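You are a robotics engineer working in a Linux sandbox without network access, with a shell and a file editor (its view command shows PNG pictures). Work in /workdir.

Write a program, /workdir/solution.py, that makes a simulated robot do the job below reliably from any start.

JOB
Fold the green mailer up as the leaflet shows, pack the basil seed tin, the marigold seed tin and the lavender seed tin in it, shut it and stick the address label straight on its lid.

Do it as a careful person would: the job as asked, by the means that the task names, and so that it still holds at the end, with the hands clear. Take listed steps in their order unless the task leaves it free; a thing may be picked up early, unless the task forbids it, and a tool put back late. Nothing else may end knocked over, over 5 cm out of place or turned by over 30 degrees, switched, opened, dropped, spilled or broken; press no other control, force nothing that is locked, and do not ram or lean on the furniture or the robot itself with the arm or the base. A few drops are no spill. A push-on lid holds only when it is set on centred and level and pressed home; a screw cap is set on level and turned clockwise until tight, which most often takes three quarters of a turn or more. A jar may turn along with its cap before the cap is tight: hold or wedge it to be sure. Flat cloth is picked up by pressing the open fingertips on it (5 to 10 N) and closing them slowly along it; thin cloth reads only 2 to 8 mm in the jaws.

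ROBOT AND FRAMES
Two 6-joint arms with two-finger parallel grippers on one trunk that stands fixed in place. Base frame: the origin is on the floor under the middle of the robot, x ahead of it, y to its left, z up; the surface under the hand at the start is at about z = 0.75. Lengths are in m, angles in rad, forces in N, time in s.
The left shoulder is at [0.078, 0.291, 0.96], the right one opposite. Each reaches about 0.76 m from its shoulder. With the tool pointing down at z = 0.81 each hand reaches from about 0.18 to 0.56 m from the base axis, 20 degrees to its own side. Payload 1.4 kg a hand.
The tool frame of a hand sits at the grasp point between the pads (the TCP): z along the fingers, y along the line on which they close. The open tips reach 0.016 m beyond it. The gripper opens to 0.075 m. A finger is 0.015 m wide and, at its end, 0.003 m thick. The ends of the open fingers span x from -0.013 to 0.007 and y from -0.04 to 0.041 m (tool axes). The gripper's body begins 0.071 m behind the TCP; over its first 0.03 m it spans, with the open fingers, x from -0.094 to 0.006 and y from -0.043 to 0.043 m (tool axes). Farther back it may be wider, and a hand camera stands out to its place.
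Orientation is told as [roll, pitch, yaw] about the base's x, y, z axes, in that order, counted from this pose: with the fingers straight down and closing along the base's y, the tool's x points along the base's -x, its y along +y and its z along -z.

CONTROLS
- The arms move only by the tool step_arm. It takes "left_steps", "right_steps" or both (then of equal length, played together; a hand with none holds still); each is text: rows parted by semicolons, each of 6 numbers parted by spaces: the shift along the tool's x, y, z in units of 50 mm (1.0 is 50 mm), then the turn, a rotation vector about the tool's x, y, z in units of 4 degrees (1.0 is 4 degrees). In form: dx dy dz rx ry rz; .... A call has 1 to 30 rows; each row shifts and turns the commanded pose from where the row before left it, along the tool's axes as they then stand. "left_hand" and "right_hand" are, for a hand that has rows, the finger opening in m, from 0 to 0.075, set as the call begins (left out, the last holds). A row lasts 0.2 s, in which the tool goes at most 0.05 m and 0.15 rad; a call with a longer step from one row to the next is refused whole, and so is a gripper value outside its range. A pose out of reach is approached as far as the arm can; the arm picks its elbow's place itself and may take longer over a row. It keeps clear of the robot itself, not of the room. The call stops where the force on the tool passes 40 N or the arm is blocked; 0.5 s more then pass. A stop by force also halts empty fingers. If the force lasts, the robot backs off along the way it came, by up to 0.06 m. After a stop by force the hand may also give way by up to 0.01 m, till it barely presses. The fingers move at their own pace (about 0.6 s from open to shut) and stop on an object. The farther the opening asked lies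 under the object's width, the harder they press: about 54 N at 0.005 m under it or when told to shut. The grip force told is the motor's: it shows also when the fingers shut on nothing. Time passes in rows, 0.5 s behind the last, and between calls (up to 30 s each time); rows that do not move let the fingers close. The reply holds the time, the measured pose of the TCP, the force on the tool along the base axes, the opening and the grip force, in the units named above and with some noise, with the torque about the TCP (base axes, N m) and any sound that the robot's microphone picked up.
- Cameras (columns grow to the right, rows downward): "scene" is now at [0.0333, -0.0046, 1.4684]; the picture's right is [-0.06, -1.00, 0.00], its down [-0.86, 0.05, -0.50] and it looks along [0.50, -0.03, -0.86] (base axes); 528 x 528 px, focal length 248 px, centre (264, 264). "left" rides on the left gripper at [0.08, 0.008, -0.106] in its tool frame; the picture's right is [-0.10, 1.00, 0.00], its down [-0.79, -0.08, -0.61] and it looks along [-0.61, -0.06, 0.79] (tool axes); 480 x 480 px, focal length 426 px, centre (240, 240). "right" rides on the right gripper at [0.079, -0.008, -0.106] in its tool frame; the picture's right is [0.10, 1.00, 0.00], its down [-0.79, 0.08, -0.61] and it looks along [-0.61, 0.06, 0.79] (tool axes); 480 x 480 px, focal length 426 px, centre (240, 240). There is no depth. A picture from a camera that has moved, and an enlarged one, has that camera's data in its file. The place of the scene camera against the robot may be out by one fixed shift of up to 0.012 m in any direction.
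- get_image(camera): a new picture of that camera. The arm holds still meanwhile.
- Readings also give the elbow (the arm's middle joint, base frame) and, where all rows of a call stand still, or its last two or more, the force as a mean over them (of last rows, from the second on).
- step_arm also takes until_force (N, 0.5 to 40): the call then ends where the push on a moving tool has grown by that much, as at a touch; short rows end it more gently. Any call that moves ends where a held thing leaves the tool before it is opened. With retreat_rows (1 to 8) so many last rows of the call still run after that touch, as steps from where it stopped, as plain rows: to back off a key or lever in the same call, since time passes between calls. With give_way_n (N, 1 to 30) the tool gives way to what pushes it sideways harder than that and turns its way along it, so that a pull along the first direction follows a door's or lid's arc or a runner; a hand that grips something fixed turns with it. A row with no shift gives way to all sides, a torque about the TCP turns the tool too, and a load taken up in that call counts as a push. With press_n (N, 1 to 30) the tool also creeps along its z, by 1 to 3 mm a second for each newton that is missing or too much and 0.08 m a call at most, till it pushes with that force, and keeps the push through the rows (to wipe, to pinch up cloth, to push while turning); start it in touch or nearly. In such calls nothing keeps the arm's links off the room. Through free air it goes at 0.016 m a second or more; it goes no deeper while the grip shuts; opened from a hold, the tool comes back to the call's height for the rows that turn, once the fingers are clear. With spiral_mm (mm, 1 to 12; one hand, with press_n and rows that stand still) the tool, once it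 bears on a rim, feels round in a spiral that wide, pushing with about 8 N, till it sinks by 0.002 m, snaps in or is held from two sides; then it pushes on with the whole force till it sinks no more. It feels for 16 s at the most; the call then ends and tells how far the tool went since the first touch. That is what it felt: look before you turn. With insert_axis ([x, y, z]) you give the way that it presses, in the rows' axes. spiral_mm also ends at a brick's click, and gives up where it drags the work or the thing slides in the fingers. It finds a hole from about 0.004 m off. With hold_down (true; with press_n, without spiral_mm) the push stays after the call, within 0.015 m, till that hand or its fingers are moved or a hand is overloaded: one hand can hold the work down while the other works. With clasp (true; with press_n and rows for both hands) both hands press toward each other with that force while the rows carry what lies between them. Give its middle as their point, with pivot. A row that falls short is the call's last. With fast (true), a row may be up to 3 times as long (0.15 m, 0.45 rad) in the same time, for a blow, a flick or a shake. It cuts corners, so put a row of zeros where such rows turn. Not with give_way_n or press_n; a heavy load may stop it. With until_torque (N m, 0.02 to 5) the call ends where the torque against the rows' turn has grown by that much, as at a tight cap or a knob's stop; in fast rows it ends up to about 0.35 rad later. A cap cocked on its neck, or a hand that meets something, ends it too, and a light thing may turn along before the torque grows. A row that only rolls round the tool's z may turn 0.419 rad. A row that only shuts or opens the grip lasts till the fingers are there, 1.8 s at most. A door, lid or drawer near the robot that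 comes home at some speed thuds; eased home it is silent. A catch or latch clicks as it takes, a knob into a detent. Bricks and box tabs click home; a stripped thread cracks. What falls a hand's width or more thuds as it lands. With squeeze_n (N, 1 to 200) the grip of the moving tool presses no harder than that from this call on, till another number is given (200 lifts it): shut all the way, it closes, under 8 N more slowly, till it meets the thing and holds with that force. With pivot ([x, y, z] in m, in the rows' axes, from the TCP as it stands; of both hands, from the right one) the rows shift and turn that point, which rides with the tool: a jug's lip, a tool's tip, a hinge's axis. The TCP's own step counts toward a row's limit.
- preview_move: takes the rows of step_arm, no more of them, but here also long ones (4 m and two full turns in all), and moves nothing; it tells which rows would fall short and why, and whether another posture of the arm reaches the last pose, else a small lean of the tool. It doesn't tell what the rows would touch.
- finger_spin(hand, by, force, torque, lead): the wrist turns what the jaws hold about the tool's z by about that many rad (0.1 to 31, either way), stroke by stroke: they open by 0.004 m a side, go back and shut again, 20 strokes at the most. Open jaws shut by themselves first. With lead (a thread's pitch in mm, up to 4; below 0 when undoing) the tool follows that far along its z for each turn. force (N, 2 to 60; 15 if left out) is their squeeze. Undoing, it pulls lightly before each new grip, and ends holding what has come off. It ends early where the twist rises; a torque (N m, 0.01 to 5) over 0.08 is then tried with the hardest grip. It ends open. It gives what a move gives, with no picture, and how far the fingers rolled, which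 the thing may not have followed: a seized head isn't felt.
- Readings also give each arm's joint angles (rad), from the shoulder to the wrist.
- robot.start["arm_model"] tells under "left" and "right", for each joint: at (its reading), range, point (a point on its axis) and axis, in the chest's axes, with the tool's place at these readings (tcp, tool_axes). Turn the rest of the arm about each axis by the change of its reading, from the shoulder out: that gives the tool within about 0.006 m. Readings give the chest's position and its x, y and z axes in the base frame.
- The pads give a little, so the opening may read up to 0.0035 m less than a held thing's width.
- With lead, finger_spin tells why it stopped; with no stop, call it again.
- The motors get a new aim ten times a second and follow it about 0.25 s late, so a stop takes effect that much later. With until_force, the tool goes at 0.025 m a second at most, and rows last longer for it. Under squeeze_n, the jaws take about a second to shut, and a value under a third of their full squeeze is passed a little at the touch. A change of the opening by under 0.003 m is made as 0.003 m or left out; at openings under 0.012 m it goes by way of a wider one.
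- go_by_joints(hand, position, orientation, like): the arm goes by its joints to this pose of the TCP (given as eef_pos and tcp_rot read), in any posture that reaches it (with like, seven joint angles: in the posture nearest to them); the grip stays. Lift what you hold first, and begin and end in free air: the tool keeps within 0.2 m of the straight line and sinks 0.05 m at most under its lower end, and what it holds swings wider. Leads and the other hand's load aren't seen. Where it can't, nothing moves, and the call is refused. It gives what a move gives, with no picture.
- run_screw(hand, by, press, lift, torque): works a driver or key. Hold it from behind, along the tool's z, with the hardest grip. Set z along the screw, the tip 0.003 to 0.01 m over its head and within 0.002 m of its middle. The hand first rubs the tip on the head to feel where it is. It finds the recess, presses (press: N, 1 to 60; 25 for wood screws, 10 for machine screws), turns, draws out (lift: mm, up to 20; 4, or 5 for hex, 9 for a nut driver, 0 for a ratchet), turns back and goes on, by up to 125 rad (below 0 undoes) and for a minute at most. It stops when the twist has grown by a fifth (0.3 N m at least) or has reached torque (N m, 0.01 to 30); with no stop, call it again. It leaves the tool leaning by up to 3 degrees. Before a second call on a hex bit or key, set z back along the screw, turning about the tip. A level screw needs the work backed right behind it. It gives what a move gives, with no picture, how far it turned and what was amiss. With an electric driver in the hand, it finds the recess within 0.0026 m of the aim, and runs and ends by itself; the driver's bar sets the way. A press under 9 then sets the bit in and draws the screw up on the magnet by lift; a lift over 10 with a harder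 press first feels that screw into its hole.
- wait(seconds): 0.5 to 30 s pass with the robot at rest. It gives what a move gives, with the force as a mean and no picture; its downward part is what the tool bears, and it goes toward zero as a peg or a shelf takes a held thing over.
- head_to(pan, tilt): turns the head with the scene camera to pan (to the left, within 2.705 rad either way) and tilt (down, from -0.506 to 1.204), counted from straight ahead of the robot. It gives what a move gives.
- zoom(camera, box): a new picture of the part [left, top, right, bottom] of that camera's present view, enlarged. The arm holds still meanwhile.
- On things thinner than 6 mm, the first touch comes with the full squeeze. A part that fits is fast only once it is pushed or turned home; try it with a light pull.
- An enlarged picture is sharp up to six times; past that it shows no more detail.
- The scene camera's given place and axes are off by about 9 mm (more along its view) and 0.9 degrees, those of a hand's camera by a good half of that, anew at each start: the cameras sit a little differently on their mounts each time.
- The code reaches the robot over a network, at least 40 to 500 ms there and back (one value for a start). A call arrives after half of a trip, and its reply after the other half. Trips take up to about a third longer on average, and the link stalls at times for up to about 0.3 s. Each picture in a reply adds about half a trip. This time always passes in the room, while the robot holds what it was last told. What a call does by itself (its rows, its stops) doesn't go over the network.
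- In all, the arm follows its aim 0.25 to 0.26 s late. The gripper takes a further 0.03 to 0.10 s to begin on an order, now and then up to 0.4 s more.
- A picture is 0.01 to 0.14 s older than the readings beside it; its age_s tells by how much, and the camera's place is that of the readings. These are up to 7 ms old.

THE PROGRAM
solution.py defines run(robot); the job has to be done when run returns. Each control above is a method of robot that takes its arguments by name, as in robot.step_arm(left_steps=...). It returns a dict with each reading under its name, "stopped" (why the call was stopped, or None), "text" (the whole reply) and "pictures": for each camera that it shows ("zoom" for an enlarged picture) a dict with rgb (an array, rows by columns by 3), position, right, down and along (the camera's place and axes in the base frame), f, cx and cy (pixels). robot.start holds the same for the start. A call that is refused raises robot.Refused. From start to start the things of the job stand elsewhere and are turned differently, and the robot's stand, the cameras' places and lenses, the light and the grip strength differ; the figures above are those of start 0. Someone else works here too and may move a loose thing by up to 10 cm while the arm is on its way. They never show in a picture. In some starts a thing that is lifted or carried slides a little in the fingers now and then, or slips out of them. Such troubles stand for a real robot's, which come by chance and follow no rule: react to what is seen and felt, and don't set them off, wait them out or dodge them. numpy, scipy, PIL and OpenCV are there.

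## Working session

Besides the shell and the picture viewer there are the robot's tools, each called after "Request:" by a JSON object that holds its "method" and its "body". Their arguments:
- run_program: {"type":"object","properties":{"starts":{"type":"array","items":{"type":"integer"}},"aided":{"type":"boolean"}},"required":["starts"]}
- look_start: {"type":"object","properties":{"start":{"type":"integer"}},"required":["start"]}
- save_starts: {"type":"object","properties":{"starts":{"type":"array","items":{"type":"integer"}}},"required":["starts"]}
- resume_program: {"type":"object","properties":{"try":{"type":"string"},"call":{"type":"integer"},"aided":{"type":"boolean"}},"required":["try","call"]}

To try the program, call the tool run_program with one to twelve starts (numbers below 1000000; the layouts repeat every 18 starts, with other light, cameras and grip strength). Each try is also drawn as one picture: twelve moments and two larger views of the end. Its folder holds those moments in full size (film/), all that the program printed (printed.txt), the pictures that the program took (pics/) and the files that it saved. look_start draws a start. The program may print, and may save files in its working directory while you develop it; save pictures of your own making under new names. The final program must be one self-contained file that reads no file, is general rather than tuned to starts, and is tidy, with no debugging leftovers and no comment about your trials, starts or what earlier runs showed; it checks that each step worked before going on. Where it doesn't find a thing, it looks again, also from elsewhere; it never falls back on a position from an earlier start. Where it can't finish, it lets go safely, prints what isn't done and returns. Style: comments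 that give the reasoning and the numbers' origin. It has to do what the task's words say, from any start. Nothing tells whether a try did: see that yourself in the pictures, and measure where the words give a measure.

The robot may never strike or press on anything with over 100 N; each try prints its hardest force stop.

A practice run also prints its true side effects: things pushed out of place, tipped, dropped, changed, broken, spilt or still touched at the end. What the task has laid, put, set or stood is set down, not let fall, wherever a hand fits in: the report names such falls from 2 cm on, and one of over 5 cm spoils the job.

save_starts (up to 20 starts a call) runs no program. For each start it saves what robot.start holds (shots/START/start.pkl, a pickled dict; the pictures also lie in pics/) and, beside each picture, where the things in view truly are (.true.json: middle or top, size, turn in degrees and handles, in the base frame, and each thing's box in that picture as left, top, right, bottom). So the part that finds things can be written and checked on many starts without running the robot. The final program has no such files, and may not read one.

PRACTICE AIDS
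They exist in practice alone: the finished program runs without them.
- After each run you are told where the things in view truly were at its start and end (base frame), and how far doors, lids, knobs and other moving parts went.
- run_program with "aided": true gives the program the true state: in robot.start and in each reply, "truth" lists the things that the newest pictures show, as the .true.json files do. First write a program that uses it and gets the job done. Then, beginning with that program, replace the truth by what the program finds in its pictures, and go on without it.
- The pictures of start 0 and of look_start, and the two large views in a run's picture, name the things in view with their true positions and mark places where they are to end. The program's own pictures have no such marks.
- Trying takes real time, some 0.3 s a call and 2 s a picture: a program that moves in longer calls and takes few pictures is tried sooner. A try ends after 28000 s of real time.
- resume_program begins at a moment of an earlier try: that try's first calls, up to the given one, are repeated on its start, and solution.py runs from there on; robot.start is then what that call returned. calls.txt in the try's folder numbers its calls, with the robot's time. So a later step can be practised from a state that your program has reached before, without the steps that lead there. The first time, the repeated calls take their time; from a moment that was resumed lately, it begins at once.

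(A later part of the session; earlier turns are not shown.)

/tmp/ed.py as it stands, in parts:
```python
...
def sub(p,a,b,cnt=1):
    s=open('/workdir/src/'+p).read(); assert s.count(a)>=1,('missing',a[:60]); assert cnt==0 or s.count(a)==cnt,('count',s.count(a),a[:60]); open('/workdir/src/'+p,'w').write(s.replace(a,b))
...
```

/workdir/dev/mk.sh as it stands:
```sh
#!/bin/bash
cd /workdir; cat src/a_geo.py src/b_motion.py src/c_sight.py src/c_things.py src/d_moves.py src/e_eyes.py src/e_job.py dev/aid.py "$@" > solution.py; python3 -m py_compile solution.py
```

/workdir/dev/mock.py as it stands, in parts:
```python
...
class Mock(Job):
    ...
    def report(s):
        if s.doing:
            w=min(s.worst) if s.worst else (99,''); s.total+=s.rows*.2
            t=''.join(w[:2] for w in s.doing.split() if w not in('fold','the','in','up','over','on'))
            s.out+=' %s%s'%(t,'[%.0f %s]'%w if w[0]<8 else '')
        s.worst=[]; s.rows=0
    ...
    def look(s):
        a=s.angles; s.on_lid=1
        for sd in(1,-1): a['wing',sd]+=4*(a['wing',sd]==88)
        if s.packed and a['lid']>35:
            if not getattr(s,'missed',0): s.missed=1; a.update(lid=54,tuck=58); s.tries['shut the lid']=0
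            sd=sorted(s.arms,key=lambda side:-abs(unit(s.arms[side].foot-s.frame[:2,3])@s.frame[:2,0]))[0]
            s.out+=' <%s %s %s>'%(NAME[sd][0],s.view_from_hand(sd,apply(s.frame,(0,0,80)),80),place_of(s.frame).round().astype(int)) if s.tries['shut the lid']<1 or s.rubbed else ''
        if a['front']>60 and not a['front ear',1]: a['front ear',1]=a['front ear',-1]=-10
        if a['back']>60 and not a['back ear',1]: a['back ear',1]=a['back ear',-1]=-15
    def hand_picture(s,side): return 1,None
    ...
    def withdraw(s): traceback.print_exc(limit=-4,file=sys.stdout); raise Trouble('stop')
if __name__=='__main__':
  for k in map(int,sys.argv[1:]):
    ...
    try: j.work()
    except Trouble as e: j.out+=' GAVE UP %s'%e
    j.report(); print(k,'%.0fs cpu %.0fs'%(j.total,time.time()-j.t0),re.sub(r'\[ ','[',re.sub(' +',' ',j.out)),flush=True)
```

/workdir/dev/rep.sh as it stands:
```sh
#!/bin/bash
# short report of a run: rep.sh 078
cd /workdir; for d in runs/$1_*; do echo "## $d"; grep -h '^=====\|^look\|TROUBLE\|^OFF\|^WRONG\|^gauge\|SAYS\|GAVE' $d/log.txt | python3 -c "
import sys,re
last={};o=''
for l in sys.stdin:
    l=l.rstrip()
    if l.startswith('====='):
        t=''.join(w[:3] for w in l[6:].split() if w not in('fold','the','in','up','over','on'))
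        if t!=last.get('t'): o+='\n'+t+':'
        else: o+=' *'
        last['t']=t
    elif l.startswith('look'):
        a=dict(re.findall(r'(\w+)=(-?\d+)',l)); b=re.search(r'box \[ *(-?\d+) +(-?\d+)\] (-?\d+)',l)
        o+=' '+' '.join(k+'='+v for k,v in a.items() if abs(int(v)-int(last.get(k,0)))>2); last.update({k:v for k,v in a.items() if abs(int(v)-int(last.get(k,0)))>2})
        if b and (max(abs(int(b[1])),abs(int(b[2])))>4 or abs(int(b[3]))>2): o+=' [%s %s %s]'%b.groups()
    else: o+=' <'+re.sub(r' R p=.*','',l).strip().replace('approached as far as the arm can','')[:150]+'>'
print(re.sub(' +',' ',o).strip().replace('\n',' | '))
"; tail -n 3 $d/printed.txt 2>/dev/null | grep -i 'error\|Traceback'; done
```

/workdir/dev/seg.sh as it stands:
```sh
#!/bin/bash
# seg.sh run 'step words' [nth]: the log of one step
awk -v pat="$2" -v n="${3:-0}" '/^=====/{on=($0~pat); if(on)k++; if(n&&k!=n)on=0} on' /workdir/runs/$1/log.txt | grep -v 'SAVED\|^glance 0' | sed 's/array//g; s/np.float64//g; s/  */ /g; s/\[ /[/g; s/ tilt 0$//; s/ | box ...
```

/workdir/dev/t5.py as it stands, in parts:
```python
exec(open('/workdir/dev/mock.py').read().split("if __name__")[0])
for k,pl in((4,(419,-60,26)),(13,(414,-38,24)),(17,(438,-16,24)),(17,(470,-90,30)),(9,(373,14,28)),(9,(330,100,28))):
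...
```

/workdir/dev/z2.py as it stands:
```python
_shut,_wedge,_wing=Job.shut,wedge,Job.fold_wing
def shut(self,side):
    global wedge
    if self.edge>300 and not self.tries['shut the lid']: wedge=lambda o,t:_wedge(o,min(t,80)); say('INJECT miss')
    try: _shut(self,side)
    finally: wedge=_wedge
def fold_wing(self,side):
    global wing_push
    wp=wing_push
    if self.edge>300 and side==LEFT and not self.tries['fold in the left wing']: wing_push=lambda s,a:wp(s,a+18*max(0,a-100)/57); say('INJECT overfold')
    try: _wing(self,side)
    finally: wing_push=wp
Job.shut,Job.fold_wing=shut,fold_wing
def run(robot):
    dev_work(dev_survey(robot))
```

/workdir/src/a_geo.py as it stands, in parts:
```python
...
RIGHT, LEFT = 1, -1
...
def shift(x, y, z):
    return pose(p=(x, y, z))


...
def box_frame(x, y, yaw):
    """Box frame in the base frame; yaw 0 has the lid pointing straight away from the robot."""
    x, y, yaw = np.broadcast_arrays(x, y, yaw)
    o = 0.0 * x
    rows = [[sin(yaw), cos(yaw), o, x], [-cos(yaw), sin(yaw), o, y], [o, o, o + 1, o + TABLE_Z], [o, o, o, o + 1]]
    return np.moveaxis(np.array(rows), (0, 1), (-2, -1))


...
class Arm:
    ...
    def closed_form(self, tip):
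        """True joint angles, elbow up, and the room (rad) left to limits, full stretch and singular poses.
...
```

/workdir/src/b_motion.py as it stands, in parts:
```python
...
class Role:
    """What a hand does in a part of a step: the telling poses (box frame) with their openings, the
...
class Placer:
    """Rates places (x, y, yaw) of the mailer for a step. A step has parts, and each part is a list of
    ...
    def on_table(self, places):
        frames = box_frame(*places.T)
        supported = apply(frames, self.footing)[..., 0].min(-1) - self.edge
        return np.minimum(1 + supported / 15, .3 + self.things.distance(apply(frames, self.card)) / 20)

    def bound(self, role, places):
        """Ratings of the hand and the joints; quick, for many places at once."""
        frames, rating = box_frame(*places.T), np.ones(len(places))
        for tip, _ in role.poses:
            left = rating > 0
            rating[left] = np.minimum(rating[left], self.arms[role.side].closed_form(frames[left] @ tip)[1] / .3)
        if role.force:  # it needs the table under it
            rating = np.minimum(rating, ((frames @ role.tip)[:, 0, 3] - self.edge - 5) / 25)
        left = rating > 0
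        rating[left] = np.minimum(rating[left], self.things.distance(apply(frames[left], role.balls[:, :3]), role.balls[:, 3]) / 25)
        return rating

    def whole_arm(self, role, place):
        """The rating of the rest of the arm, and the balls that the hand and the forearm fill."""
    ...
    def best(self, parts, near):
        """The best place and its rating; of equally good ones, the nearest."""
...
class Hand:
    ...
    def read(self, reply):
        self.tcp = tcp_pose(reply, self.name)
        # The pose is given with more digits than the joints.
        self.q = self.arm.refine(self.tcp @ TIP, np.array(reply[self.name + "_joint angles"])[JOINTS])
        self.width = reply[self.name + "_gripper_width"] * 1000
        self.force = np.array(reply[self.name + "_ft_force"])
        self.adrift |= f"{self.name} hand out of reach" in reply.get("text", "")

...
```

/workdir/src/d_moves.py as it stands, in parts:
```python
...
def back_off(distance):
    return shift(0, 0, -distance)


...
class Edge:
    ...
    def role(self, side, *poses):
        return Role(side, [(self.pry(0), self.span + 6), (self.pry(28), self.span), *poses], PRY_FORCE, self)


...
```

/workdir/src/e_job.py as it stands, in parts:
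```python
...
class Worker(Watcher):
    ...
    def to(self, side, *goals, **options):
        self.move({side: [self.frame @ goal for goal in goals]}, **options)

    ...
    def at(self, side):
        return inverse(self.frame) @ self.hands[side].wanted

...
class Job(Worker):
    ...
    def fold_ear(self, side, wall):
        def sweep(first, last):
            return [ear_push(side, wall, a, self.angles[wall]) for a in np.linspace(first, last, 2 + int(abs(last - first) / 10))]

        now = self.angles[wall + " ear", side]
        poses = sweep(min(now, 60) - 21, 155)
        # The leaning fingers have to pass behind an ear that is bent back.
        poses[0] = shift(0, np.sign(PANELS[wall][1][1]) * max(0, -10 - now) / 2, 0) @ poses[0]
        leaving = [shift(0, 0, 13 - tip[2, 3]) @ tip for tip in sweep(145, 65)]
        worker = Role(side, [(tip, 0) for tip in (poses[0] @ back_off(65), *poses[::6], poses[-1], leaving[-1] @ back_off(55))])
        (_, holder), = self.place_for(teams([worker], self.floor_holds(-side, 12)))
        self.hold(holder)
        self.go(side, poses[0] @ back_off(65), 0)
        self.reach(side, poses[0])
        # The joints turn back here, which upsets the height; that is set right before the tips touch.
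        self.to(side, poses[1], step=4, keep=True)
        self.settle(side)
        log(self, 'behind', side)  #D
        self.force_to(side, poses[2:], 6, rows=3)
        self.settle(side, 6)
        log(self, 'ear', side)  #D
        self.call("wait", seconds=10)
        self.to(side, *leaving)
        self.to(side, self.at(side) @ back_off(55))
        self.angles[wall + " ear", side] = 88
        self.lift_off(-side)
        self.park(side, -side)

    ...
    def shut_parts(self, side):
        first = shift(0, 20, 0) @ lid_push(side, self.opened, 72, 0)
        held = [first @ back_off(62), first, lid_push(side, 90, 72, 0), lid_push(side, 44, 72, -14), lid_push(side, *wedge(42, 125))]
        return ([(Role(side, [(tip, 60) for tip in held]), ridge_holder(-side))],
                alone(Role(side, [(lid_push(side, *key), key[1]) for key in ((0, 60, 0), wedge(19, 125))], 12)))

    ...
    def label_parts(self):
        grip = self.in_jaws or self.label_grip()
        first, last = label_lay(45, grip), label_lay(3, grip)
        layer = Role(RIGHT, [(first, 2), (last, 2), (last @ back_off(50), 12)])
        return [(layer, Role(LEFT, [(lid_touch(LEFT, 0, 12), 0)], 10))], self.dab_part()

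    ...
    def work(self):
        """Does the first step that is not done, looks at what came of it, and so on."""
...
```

```bash
cd /workdir; python3 - <<'E'
exec(open('/workdir/dev/ed.py').read())
sub('e_job.py','''        worker = Role(side, [(tip, 0) for tip in (poses[0] @ back_off(65), *poses[::6], poses[-1], leaving[-1] @ back_off(55))])''',
'''        leaving.append(shift(0, 0, 35) @ leaving[-1] @ back_off(15))
        worker = Role(side, [(tip, 0) for tip in (poses[0] @ back_off(65), *poses[::6], poses[-1], leaving[-1])])''')
sub('e_job.py','''        self.to(side, *leaving)
        self.to(side, self.at(side) @ back_off(55))
''','''        self.to(side, *leaving)
''')
sub('b_motion.py','''        if role.force:  # it needs the table under it
            rating = np.minimum(rating, ((frames @ role.tip)[:, 0, 3] - self.edge - 5) / 25)
''','''        if role.force:  # it needs the table under it, and it comes and goes from above
            tips = frames @ role.tip
            rating = np.min([rating, (tips[:, 0, 3] - self.edge - 5) / 25, .25 + arm.closed_form(shift(0, 0, 70) @ tips)[1] / .2], 0)
''')
sub('b_motion.py','''        frames, rating = box_frame(*places.T), np.ones(len(places))
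''','''        frames, arm, rating = box_frame(*places.T), self.arms[role.side], np.ones(len(places))
''')
sub('b_motion.py','self.arms[role.side].closed_form(frames[left] @ tip)','arm.closed_form(frames[left] @ tip)')
E
dev/mk.sh dev/z1.py; cd /tmp; cat > /tmp/mk4.py <<'E'
import sys
src=open('/workdir/dev/mock.py').read().replace("if __name__=='__main__':","if 0:")
exec(src)
def say(*a): 
    if a[0]=='place' and float(a[-1])<.75: J.out+='{%s}'%a[-1]
for k in map(int,sys.argv[1:]):
    J=Mock(k)
    try: J.work()
    except (SystemExit,Trouble) as e: J.out+=' GAVE UP %s'%e
    J.report(); o=re.sub(r'\[ ','[',re.sub(' +',' ',J.out)); print(k,'%.0fs cpu %.0fs'%(J.total,time.time()-J.t0),'moves',len(re.findall(r' [CD]\[',o)),re.sub(r' [CD]\[[^\]]*\]| <[^>]*>','',o),flush=True)
E
(OMP_NUM_THREADS=1 python3 /tmp/mk4.py 0 1 2 3 4 5 6 7 8 > /tmp/mA.txt 2>&1 &); OMP_NUM_THREADS=1 timeout 575 python3 /tmp/mk4.py 9 10 11 12 13 14 15 16 17 > /tmp/mB.txt 2>&1; cat /tmp/mA.txt /tmp/mB.txt
```

```text
0 1469s cpu 53s moves 9  frwa bawa bawa rifrea rifrea ribaea lefrea lefrea lebaea lebaea crriinwa crriinwa rorisiwa crleinwa rolesiwa lewi lewi riwi riwi tu tu pabati pamati palati shli shli lilifoantr shli stla prlaflli
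1 1454s cpu 72s moves 8  frwa frwa bawa bawa rifrea rifrea ribaea lefrea lefrea lebaea lebaea crriinwa crriinwa rorisiwa{0.66} crleinwa{0.66} rolesiwa lewi riwi tu tu pabati pamati palati shli shli lilifoantr shli stla prlaflli
2 1484s cpu 82s moves 10  frwa frwa bawa bawa rifrea rifrea ribaea lefrea lefrea lebaea lebaea crriinwa crriinwa rorisiwa crleinwa crleinwa rolesiwa lewi lewi{0.70} riwi tu tu pabati pamati palati shli shli lilifoantr shli stla prlaflli
3 1496s cpu 53s moves 10  frwa bawa bawa rifrea rifrea ribaea ribaea lefrea lefrea lebaea lebaea crriinwa crriinwa rorisiwa crleinwa crleinwa rolesiwa lewi lewi riwi riwi tu pabati pamati palati shli shli lilifoantr shli stla prlaflli
4 1514s cpu 69s moves 10  frwa frwa bawa bawa{0.67} rifrea{0.67} rifrea{0.73} ribaea lefrea lefrea lebaea lebaea crriinwa crriinwa rorisiwa crleinwa crleinwa rolesiwa lewi lewi riwi riwi{0.69} tu pabati pamati palati{0.70} shli{0.70} shli lilifoantr{0.70} shli{0.70} stla prlaflli
5 1485s cpu 44s moves 10 {0.67} frwa bawa bawa rifrea rifrea ribaea ribaea lefrea lefrea lebaea lebaea crriinwa crriinwa rorisiwa crleinwa crleinwa rolesiwa lewi lewi riwi riwi{0.67} tu pabati pamati palati{0.60} shli{0.60} shli{0.60} lilifoantr{0.60} shli{0.60} stla[7 r-robot] prlaflli
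6 1503s cpu 47s moves 11  frwa bawa bawa rifrea rifrea ribaea ribaea lefrea lefrea lebaea lebaea crriinwa crriinwa rorisiwa crleinwa crleinwa rolesiwa lewi lewi riwi riwi tu tu pabati pamati palati shli shli lilifoantr shli stla prlaflli
7 1491s cpu 51s moves 10  frwa bawa bawa rifrea rifrea ribaea ribaea lefrea lefrea lebaea lebaea crriinwa crriinwa rorisiwa crleinwa crleinwa rolesiwa lewi lewi riwi riwi{0.74} tu pabati pamati palati shli shli lilifoantr shli stla prlaflli
8 1528s cpu 54s moves 11  frwa frwa bawa bawa rifrea rifrea ribaea ribaea lefrea lefrea lebaea lebaea{0.63} crriinwa{0.63} rorisiwa crleinwa crleinwa rolesiwa lewi lewi riwi riwi tu tu pabati pamati palati shli shli lilifoantr shli stla prlaflli
9 1550s cpu 76s moves 12  frwa frwa bawa bawa bawa{0.37} rifrea[7 r-tray]{0.37} rifrea[8 r-feeder] ribaea ribaea lefrea lefrea lebaea lebaea crriinwa crriinwa rorisiwa crleinwa crleinwa rolesiwa lewi lewi riwi tu pabati pabati pamati palati shli shli lilifoantr[5 l-robot] shli stla prlaflli
10 1443s cpu 47s moves 8 {0.71} frwa bawa bawa rifrea rifrea ribaea lefrea lefrea lebaea lebaea crriinwa crriinwa rorisiwa crleinwa rolesiwa lewi lewi riwi tu tu pabati pamati palati shli shli lilifoantr shli stla prlaflli
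11 1548s cpu 98s moves 12  frwa frwa bawa bawa rifrea rifrea rifrea ribaea ribaea lefrea lefrea lebaea lebaea crriinwa crriinwa rorisiwa crleinwa crleinwa rolesiwa lewi lewi riwi tu tu pabati pamati palati shli shli lilifoantr shli stla prlaflli
12 1481s cpu 49s moves 10 {0.61} frwa bawa bawa rifrea rifrea ribaea ribaea lefrea lefrea lebaea lebaea crriinwa crriinwa rorisiwa crleinwa crleinwa rolesiwa lewi lewi riwi riwi{0.65} tu pabati pamati palati shli shli lilifoantr shli stla prlaflli
13 1531s cpu 69s moves 11  frwa frwa bawa bawa rifrea rifrea ribaea ribaea lefrea lefrea lebaea lebaea crriinwa crriinwa rorisiwa crleinwa crleinwa rolesiwa lewi lewi riwi riwi{0.67} tu pabati pamati palati{0.60} shli{0.60} shli{0.60} lilifoantr{0.60} shli{0.67} stla prlaflli
14 1519s cpu 69s moves 11  frwa frwa bawa bawa{0.69} rifrea{0.69} rifrea ribaea ribaea lefrea lefrea lebaea lebaea crriinwa crriinwa rorisiwa crleinwa crleinwa rolesiwa lewi lewi riwi riwi{0.64} tu pabati pamati palati{0.72} shli{0.72} shli lilifoantr{0.72} shli{0.72} stla prlaflli
15 1514s cpu 68s moves 10  frwa frwa bawa bawa{0.58} rifrea{0.65} rifrea ribaea ribaea lefrea lefrea lebaea crriinwa crriinwa rorisiwa crleinwa crleinwa rolesiwa lewi lewi riwi riwi tu pabati pamati palati shli shli lilifoantr shli stla prlaflli
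16 1491s cpu 46s moves 10  frwa bawa bawa rifrea rifrea ribaea ribaea lefrea lefrea lebaea lebaea crriinwa crriinwa rorisiwa crleinwa crleinwa rolesiwa lewi lewi riwi riwi tu pabati pamati palati shli shli lilifoantr shli stla prlaflli
17 1518s cpu 45s moves 12  frwa bawa bawa rifrea rifrea ribaea ribaea lefrea lefrea lebaea lebaea crriinwa crriinwa rorisiwa{0.45} crleinwa{0.45} crleinwa{0.45} rolesiwa{0.62} lewi{0.62} lewi{0.66} riwi{0.66} riwi tu tu pabati pabati pamati palati{0.33} shli{0.44} shli lilifoantr{0.44} shli stla prlaflli
```

```bash
cd /workdir; for d in runs/08*_start143 runs/08*_start35 runs/08*_start134; do echo $d; W=100 dev/seg.sh $(basename $d) 'shut the lid' 0 | grep '^place'; done 2>/dev/null; cd /tmp; cat > /tmp/mk5.py <<'E'
import sys
src=open('/workdir/dev/mock.py').read().replace("if __name__=='__main__':","if 0:")
exec(src)
J=Mock(17); J.angles.update(front=90,back=90,lid=-41,tuck=72,**{}); 
for sd in(1,-1):
    for n in('outer','top','inner','front ear','back ear','wing'): J.angles[n,sd]=90
pl=Placer(J.arms,J.things.values(),J.edge,J.angles); parts=[*J.shut_parts(LEFT),*J.label_parts()]
g,b=pl.best(parts,np.array([433,-44,-32.])); print(J.edge,g,b,pl.on_table(g[None]))
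for p in parts:
    for r in p[0]: print(r.side,pl.bound(r,g[None]).round(2),round(pl.whole_arm(r,g)[0],2),[round(float(J.arms[r.side].closed_form(box_frame(*g)@t)[1]),2) for t,w in r.poses], J.arms[r.side].closed_form(shift(0,0,70)@box_frame(*g)@r.tip)[1].round(2))
E
OMP_NUM_THREADS=1 python3 /tmp/mk5.py
```

```text
runs/085_start143
runs/082_start35
runs/083_start35
runs/085_start134
place [414. -73. -33.] 0.00 [439. -18. 24.] 0.27
place [439. -21. 24.] 0.26 [439. -18. 24.] 0.27
371.0 [438. -16.  24.] 0.3312259776044346 [0.65]
-1 [0.39] 1 [0.12, 0.21, 0.61, 0.56, 1.02] -0.44
1 [0.33] 1 [0.41, 0.1] 0.2
-1 [0.47] 1 [0.99, 0.67] 0.76
1 [0.97] 0.96 [0.31, 0.3, 0.29] 0.31
-1 [1.] 1 [0.78] 0.61
-1 [1.] 1 [0.67, 0.95] 0.47
```

```bash
cd /workdir; dev/mk.sh dev/z2.py
```

```text
(no output)
```

Request:
{"method": "run_program", "body": {"starts": [169,164,185,197], "aided": true}}

```text
start 169: the program ran to its end; ended at 2480 s after 1324 calls; force stops 0; side effects: none; picture: runs/088_start169/film.png
truly, at the start (base frame, m): green mailer middle [0.462, -0.082, 0.751], turned -119.0 degrees; basil seed tin middle [0.453, 0.309, 0.782], turned -87.0 degrees; green mailer inside top [0.466, -0.084, 0.752], turned -119.0 degrees; marigold seed tin middle [0.457, 0.233, 0.782], turned -87.0 degrees; lavender seed tin middle [0.529, 0.314, 0.782], turned -87.0 degrees; address label middle [0.525, -0.37, 0.825], turned -90.0 degrees; green mailer right inner wall middle [0.382, -0.226, 0.751], turned to 0.0 degrees (shut 90.0, open 0.0); label feeder middle [0.56, -0.37, 0.787], turned -90.0 degrees; green mailer right wall top middle [0.395, -0.203, 0.751], turned to 0.0 degrees (shut 90.0, open 0.0); seed tin tray middle [0.493, 0.273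, 0.765], turned -87.0 degrees; green mailer right outer wall middle [0.408, -0.179, 0.751], turned to -0.0 degrees (shut 90.0, open 0.0); green mailer right back ear middle [0.477, -0.212, 0.751], turned to 0.0 degrees (shut 90.0, open 0.0); green mailer right front ear middle [0.343, -0.138, 0.751], turned to -0.0 degrees (shut 90.0, open 0.0); tomato seed tin middle [0.533, 0.238, 0.782], turned -87.0 degrees; green mailer right lid wing middle [0.553, -0.243, 0.751], turned to 0.0 degrees (shut 90.0, open 0.0); calculator zero key middle [0.616, -0.594, 0.766], slid to -0.0 (shut 0.0, open 0.002)
truly, at the end (base frame, m): green mailer middle [0.401, 0.068, 0.751], turned -65.0 degrees; address label middle [0.413, 0.047, 0.8], turned -66.0 degrees; seed tin tray middle [0.493, 0.273, 0.765], turned -87.0 degrees; green mailer left wall top middle [0.366, 0.144, 0.801], turned to 95.1 degrees (shut 90.0, open 0.0); label feeder middle [0.56, -0.37, 0.787], turned -90.0 degrees; green mailer left outer wall middle [0.365, 0.146, 0.776], turned to 89.5 degrees (shut 90.0, open 0.0); green mailer left front ear middle [0.338, 0.131, 0.775], turned to 89.5 degrees (shut 90.0, open 0.0); green mailer left inner wall middle [0.367, 0.142, 0.776], turned to 84.4 degrees (shut 90.0, open 0.0); green mailer left lid wing middle [0.368, 0.138, 0.78], turned to 89.2 degrees (shut 90.0, open 0.0); grey mouse scroll wheel middle [0.467, -0.775, 0.777], turned to 0.0 degrees (shut 0.0, open 360.0)
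truly, parts that move: green mailer right inner wall turns from 90 (shut) to 0 (open) degrees: 0 at the start, 0 to 142.8 on the way, 84.4 at the end; green mailer right wall top turns from 90 (shut) to 0 (open) degrees: 0 at the start, -0.2 to 96.1 on the way, 95.4 at the end; green mailer right outer wall turns from 90 (shut) to 0 (open) degrees: -0 at the start, -0.1 to 90.6 on the way, 89.5 at the end; green mailer right back ear turns from 90 (shut) to 0 (open) degrees: 0 at the start, -27.3 to 154.3 on the way, 89.5 at the end; green mailer right front ear turns from 90 (shut) to 0 (open) degrees: -0 at the start, -9 to 151.2 on the way, 89.5 at the end; green mailer right lid wing turns from 90 (shut) to 0 (open) degrees: 0 at the start, 0 to 160.5 on the way, 95.6 at the end; calculator zero key slides from 0 (shut) to 2 (open) mm: -0 at the start, -0 to -0 on the way, -0 at the end; green mailer front wall turns from 90 (shut) to 0 (open) degrees: 0 at the start, 0 to 142 on the way, 89.4 at the end

start 164: the program ran to its end; ended at 2623 s after 1295 calls; force stops 0; side effects: none; picture: runs/088_start164/film.png
truly, at the start (base frame, m): green mailer middle [0.408, -0.004, 0.751], turned -129.0 degrees; basil seed tin middle [0.418, 0.389, 0.782], turned -95.0 degrees; green mailer inside top [0.411, -0.007, 0.752], turned -129.0 degrees; marigold seed tin middle [0.411, 0.313, 0.782], turned -95.0 degrees; lavender seed tin middle [0.494, 0.382, 0.782], turned -95.0 degrees; address label middle [0.474, -0.37, 0.825], turned -90.0 degrees; green mailer right front ear middle [0.282, -0.039, 0.751], turned to -0.0 degrees (shut 90.0, open 0.0); green mailer right wall top middle [0.322, -0.112, 0.751], turned to 0.0 degrees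 (shut 90.0, open 0.0); green mailer right inner wall middle [0.305, -0.133, 0.751], turned to 0.0 degrees (shut 90.0, open 0.0); green mailer right outer wall middle [0.339, -0.091, 0.751], turned to -0.0 degrees (shut 90.0, open 0.0); green mailer front wall middle [0.347, 0.045, 0.751], turned to 0.0 degrees (shut 90.0, open 0.0); green mailer right back ear middle [0.401, -0.135, 0.751], turned to 0.0 degrees (shut 90.0, open 0.0); green mailer back wall middle [0.469, -0.053, 0.751], turned to -0.0 degrees (shut 90.0, open 0.0); green mailer right lid wing middle [0.471, -0.178, 0.751], turned to 0.0 degrees (shut 90.0, open 0.0); green mailer left front ear middle [0.415, 0.127, 0.751], turned to -0.0 degrees (shut 90.0, open 0.0); green mailer left outer wall middle [0.478, 0.082, 0.751], turned to -0.0 degrees (shut 90.0, open 0.0)
truly, at the end (base frame, m): green mailer middle [0.43, -0.021, 0.751], turned -65.0 degrees; address label middle [0.443, -0.04, 0.8], turned -66.0 degrees; seed tin tray middle [0.453, 0.347, 0.765], turned -95.0 degrees; tomato seed tin middle [0.487, 0.306, 0.782], turned -95.0 degrees; label feeder middle [0.51, -0.37, 0.787], turned -90.0 degrees; calculator zero key middle [0.566, -0.594, 0.766], slid to -0.0 (shut 0.0, open 0.002); calculator point key middle [0.566, -0.618, 0.766], slid to -0.0 (shut 0.0, open 0.002); grey mouse middle [0.4, -0.8, 0.769], turned 145.0 degrees; calculator one key middle [0.587, -0.594, 0.766], slid to -0.0 (shut 0.0, open 0.002); calculator equals key middle [0.566, -0.642, 0.766], slid to -0.0 (shut 0.0, open 0.002); label roll middle [0.625, 0.45, 0.772], turned 180.0 degrees
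truly, parts that move: green mailer right front ear turns from 90 (shut) to 0 (open) degrees: -0 at the start, -24.7 to 146.2 on the way, 89.5 at the end; green mailer right wall top turns from 90 (shut) to 0 (open) degrees: 0 at the start, -1.1 to 96 on the way, 95.3 at the end; green mailer right inner wall turns from 90 (shut) to 0 (open) degrees: 0 at the start, 0 to 150 on the way, 84.5 at the end; green mailer right outer wall turns from 90 (shut) to 0 (open) degrees: -0 at the start, -0.1 to 90.6 on the way, 89.5 at the end; green mailer front wall turns from 90 (shut) to 0 (open) degrees: 0 at the start, 0 to 147.8 on the way, 89.2 at the end; green mailer right back ear turns from 90 (shut) to 0 (open) degrees: 0 at the start, -11.7 to 154.4 on the way, 89.5 at the end; green mailer back wall turns from 90 (shut) to 0 (open) degrees: -0 at the start, -0 to 148.4 on the way, 91.2 at the end; green mailer right lid wing turns from 90 (shut) to 0 (open) degrees: 0 at the start, 0 to 157.7 on the way, 94.3 at the end
While trying to fold up the front wall: a move was refused: it found no way there; nothing moved

start 185: the program ran to its end; ended at 2458 s after 1321 calls; force stops 1, the hardest at 40 N; side effects: none; picture: runs/088_start185/film.png
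truly, at the start (base frame, m): green mailer middle [0.411, -0.179, 0.751], turned -120.0 degrees; basil seed tin middle [0.409, 0.191, 0.782], turned -87.0 degrees; green mailer inside top [0.414, -0.181, 0.752], turned -120.0 degrees; marigold seed tin middle [0.414, 0.116, 0.782], turned -87.0 degrees; lavender seed tin middle [0.485, 0.196, 0.782], turned -87.0 degrees; address label middle [0.474, -0.52, 0.825], turned -90.0 degrees; green mailer front wall middle [0.343, -0.14, 0.751], turned to 0.0 degrees (shut 90.0, open 0.0); green mailer right front ear middle [0.291, -0.233, 0.751], turned to -0.0 degrees (shut 90.0, open 0.0); green mailer right outer wall middle [0.356, -0.275, 0.751], turned to -0.0 degrees (shut 90.0, open 0.0); green mailer right wall top middle [0.342, -0.299, 0.751], turned to 0.0 degrees (shut 90.0, open 0.0); green mailer right inner wall middle [0.329, -0.322, 0.751], turned to 0.0 degrees (shut 90.0, open 0.0); green mailer back wall middle [0.479, -0.218, 0.751], turned to -0.0 degrees (shut 90.0, open 0.0); green mailer right back ear middle [0.425, -0.31, 0.751], turned to 0.0 degrees (shut 90.0, open 0.0); green mailer left front ear middle [0.396, -0.048, 0.751], turned to -0.0 degrees (shut 90.0, open 0.0); green mailer left outer wall middle [0.465, -0.082, 0.751], turned to -0.0 degrees (shut 90.0, open 0.0); green mailer left wall top middle [0.479, -0.059, 0.751], turned to 0.0 degrees (shut 90.0, open 0.0)
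truly, at the end (base frame, m): green mailer middle [0.421, -0.047, 0.751], turned -67.0 degrees; address label middle [0.433, -0.064, 0.8], turned -67.0 degrees; label feeder middle [0.51, -0.52, 0.787], turned -90.0 degrees; seed tin tray middle [0.45, 0.156, 0.765], turned -87.0 degrees
truly, parts that move: green mailer front wall turns from 90 (shut) to 0 (open) degrees: 0 at the start, 0 to 146.7 on the way, 89.2 at the end; green mailer right front ear turns from 90 (shut) to 0 (open) degrees: -0 at the start, -21.5 to 150.5 on the way, 89.5 at the end; green mailer right outer wall turns from 90 (shut) to 0 (open) degrees: -0 at the start, -0.1 to 90.6 on the way, 89.5 at the end; green mailer right wall top turns from 90 (shut) to 0 (open) degrees: 0 at the start, -1.4 to 96.2 on the way, 95.6 at the end; green mailer right inner wall turns from 90 (shut) to 0 (open) degrees: 0 at the start, 0 to 146.8 on the way, 84.3 at the end; green mailer back wall turns from 90 (shut) to 0 (open) degrees: -0 at the start, -0 to 142.4 on the way, 91.3 at the end; green mailer right back ear turns from 90 (shut) to 0 (open) degrees: 0 at the start, -9.8 to 151.8 on the way, 89.5 at the end; green mailer left front ear turns from 90 (shut) to 0 (open) degrees: -0 at the start, -21.5 to 154.5 on the way, 89.5 at the end
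While trying to fold up the front wall: a move was stopped: stopped in row 1 (right hand): the force on the tool passed its limit at 40 N (the readings are from after the stop); the commanded pose is now the measured one

start 197: the program ran to its end; ended at 1697 s after 907 calls; force stops 0; side effects: none; picture: runs/088_start197/film.png
truly, at the start (base frame, m): green mailer middle [0.482, -0.14, 0.751], turned -115.0 degrees; basil seed tin middle [0.507, 0.204, 0.782], turned -86.0 degrees; green mailer inside top [0.486, -0.142, 0.752], turned -115.0 degrees; marigold seed tin middle [0.512, 0.128, 0.782], turned -86.0 degrees; lavender seed tin middle [0.583, 0.21, 0.782], turned -86.0 degrees; address label middle [0.574, -0.47, 0.825], turned -90.0 degrees; green mailer right front ear middle [0.367, -0.204, 0.751], turned to -0.0 degrees (shut 90.0, open 0.0); green mailer front wall middle [0.412, -0.107, 0.751], turned to 0.0 degrees (shut 90.0, open 0.0); green mailer right outer wall middle [0.435, -0.241, 0.751], turned to -0.0 degrees (shut 90.0, open 0.0); green mailer right wall top middle [0.423, -0.265, 0.751], turned to 0.0 degrees (shut 90.0, open 0.0); green mailer right inner wall middle [0.412, -0.29, 0.751], turned to 0.0 degrees (shut 90.0, open 0.0); green mailer left front ear middle [0.459, -0.011, 0.751], turned to -0.0 degrees (shut 90.0, open 0.0); green mailer right back ear middle [0.506, -0.27, 0.751], turned to 0.0 degrees (shut 90.0, open 0.0); green mailer back wall middle [0.553, -0.174, 0.751], turned to -0.0 degrees (shut 90.0, open 0.0); green mailer left outer wall middle [0.53, -0.04, 0.751], turned to -0.0 degrees (shut 90.0, open 0.0); green mailer left wall top middle [0.542, -0.015, 0.751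], turned to 0.0 degrees (shut 90.0, open 0.0)
truly, at the end (base frame, m): green mailer middle [0.43, -0.156, 0.751], turned -92.0 degrees; basil seed tin middle [0.507, 0.204, 0.782], turned -86.0 degrees; green mailer inside top [0.434, -0.157, 0.752], turned -92.0 degrees; marigold seed tin middle [0.512, 0.128, 0.782], turned -86.0 degrees; lavender seed tin middle [0.583, 0.21, 0.782], turned -86.0 degrees; address label middle [0.574, -0.47, 0.825], turned -90.0 degrees; green mailer right inner wall middle [0.425, -0.273, 0.785], turned to 76.3 degrees (shut 90.0, open 0.0); green mailer right wall top middle [0.425, -0.291, 0.767], turned to 48.3 degrees (shut 90.0, open 0.0); green mailer right front ear middle [0.395, -0.238, 0.776], turned to 89.9 degrees (shut 90.0, open 0.0); green mailer right outer wall middle [0.426, -0.266, 0.758], turned to 15.8 degrees (shut 90.0, open 0.0); green mailer right back ear middle [0.461, -0.241, 0.778], turned to 90.3 degrees (shut 90.0, open 0.0); green mailer front wall middle [0.375, -0.154, 0.776], turned to 85.9 degrees (shut 90.0, open 0.0); green mailer right lid wing middle [0.533, -0.256, 0.831], turned to 0.2 degrees (shut 90.0, open 0.0); label feeder middle [0.61, -0.47, 0.787], turned -90.0 degrees
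truly, parts that move: green mailer right front ear turns from 90 (shut) to 0 (open) degrees: -0 at the start, -19.5 to 151.4 on the way, 89.9 at the end; green mailer front wall turns from 90 (shut) to 0 (open) degrees: 0 at the start, 0 to 146 on the way, 85.9 at the end; green mailer right outer wall turns from 90 (shut) to 0 (open) degrees: -0 at the start, -0.1 to 90.6 on the way, 15.8 at the end; green mailer right wall top turns from 90 (shut) to 0 (open) degrees: 0 at the start, -0.9 to 93.6 on the way, 48.3 at the end; green mailer right inner wall turns from 90 (shut) to 0 (open) degrees: 0 at the start, 0 to 150.2 on the way, 76.3 at the end; green mailer left front ear turns from 90 (shut) to 0 (open) degrees: -0 at the start, -19.5 to 148.5 on the way, 86.2 at the end; green mailer right back ear turns from 90 (shut) to 0 (open) degrees: 0 at the start, -22.6 to 152.3 on the way, 90.3 at the end; green mailer back wall turns from 90 (shut) to 0 (open) degrees: -0 at the start, -0 to 147.1 on the way, 80.2 at the end
While trying to roll over the right side wall: the jaws did not get hold of the ear
While trying to roll over the right side wall: the jaws did not get hold of the inner wall
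While trying to roll over the right side wall: the jaws did not get hold of the inner wall
While trying to roll over the right side wall: the jaws did not get hold of the inner wall
While trying to roll over the right side wall: the jaws did not get hold of the inner wall
GAVE UP could not roll over the right side wall
```

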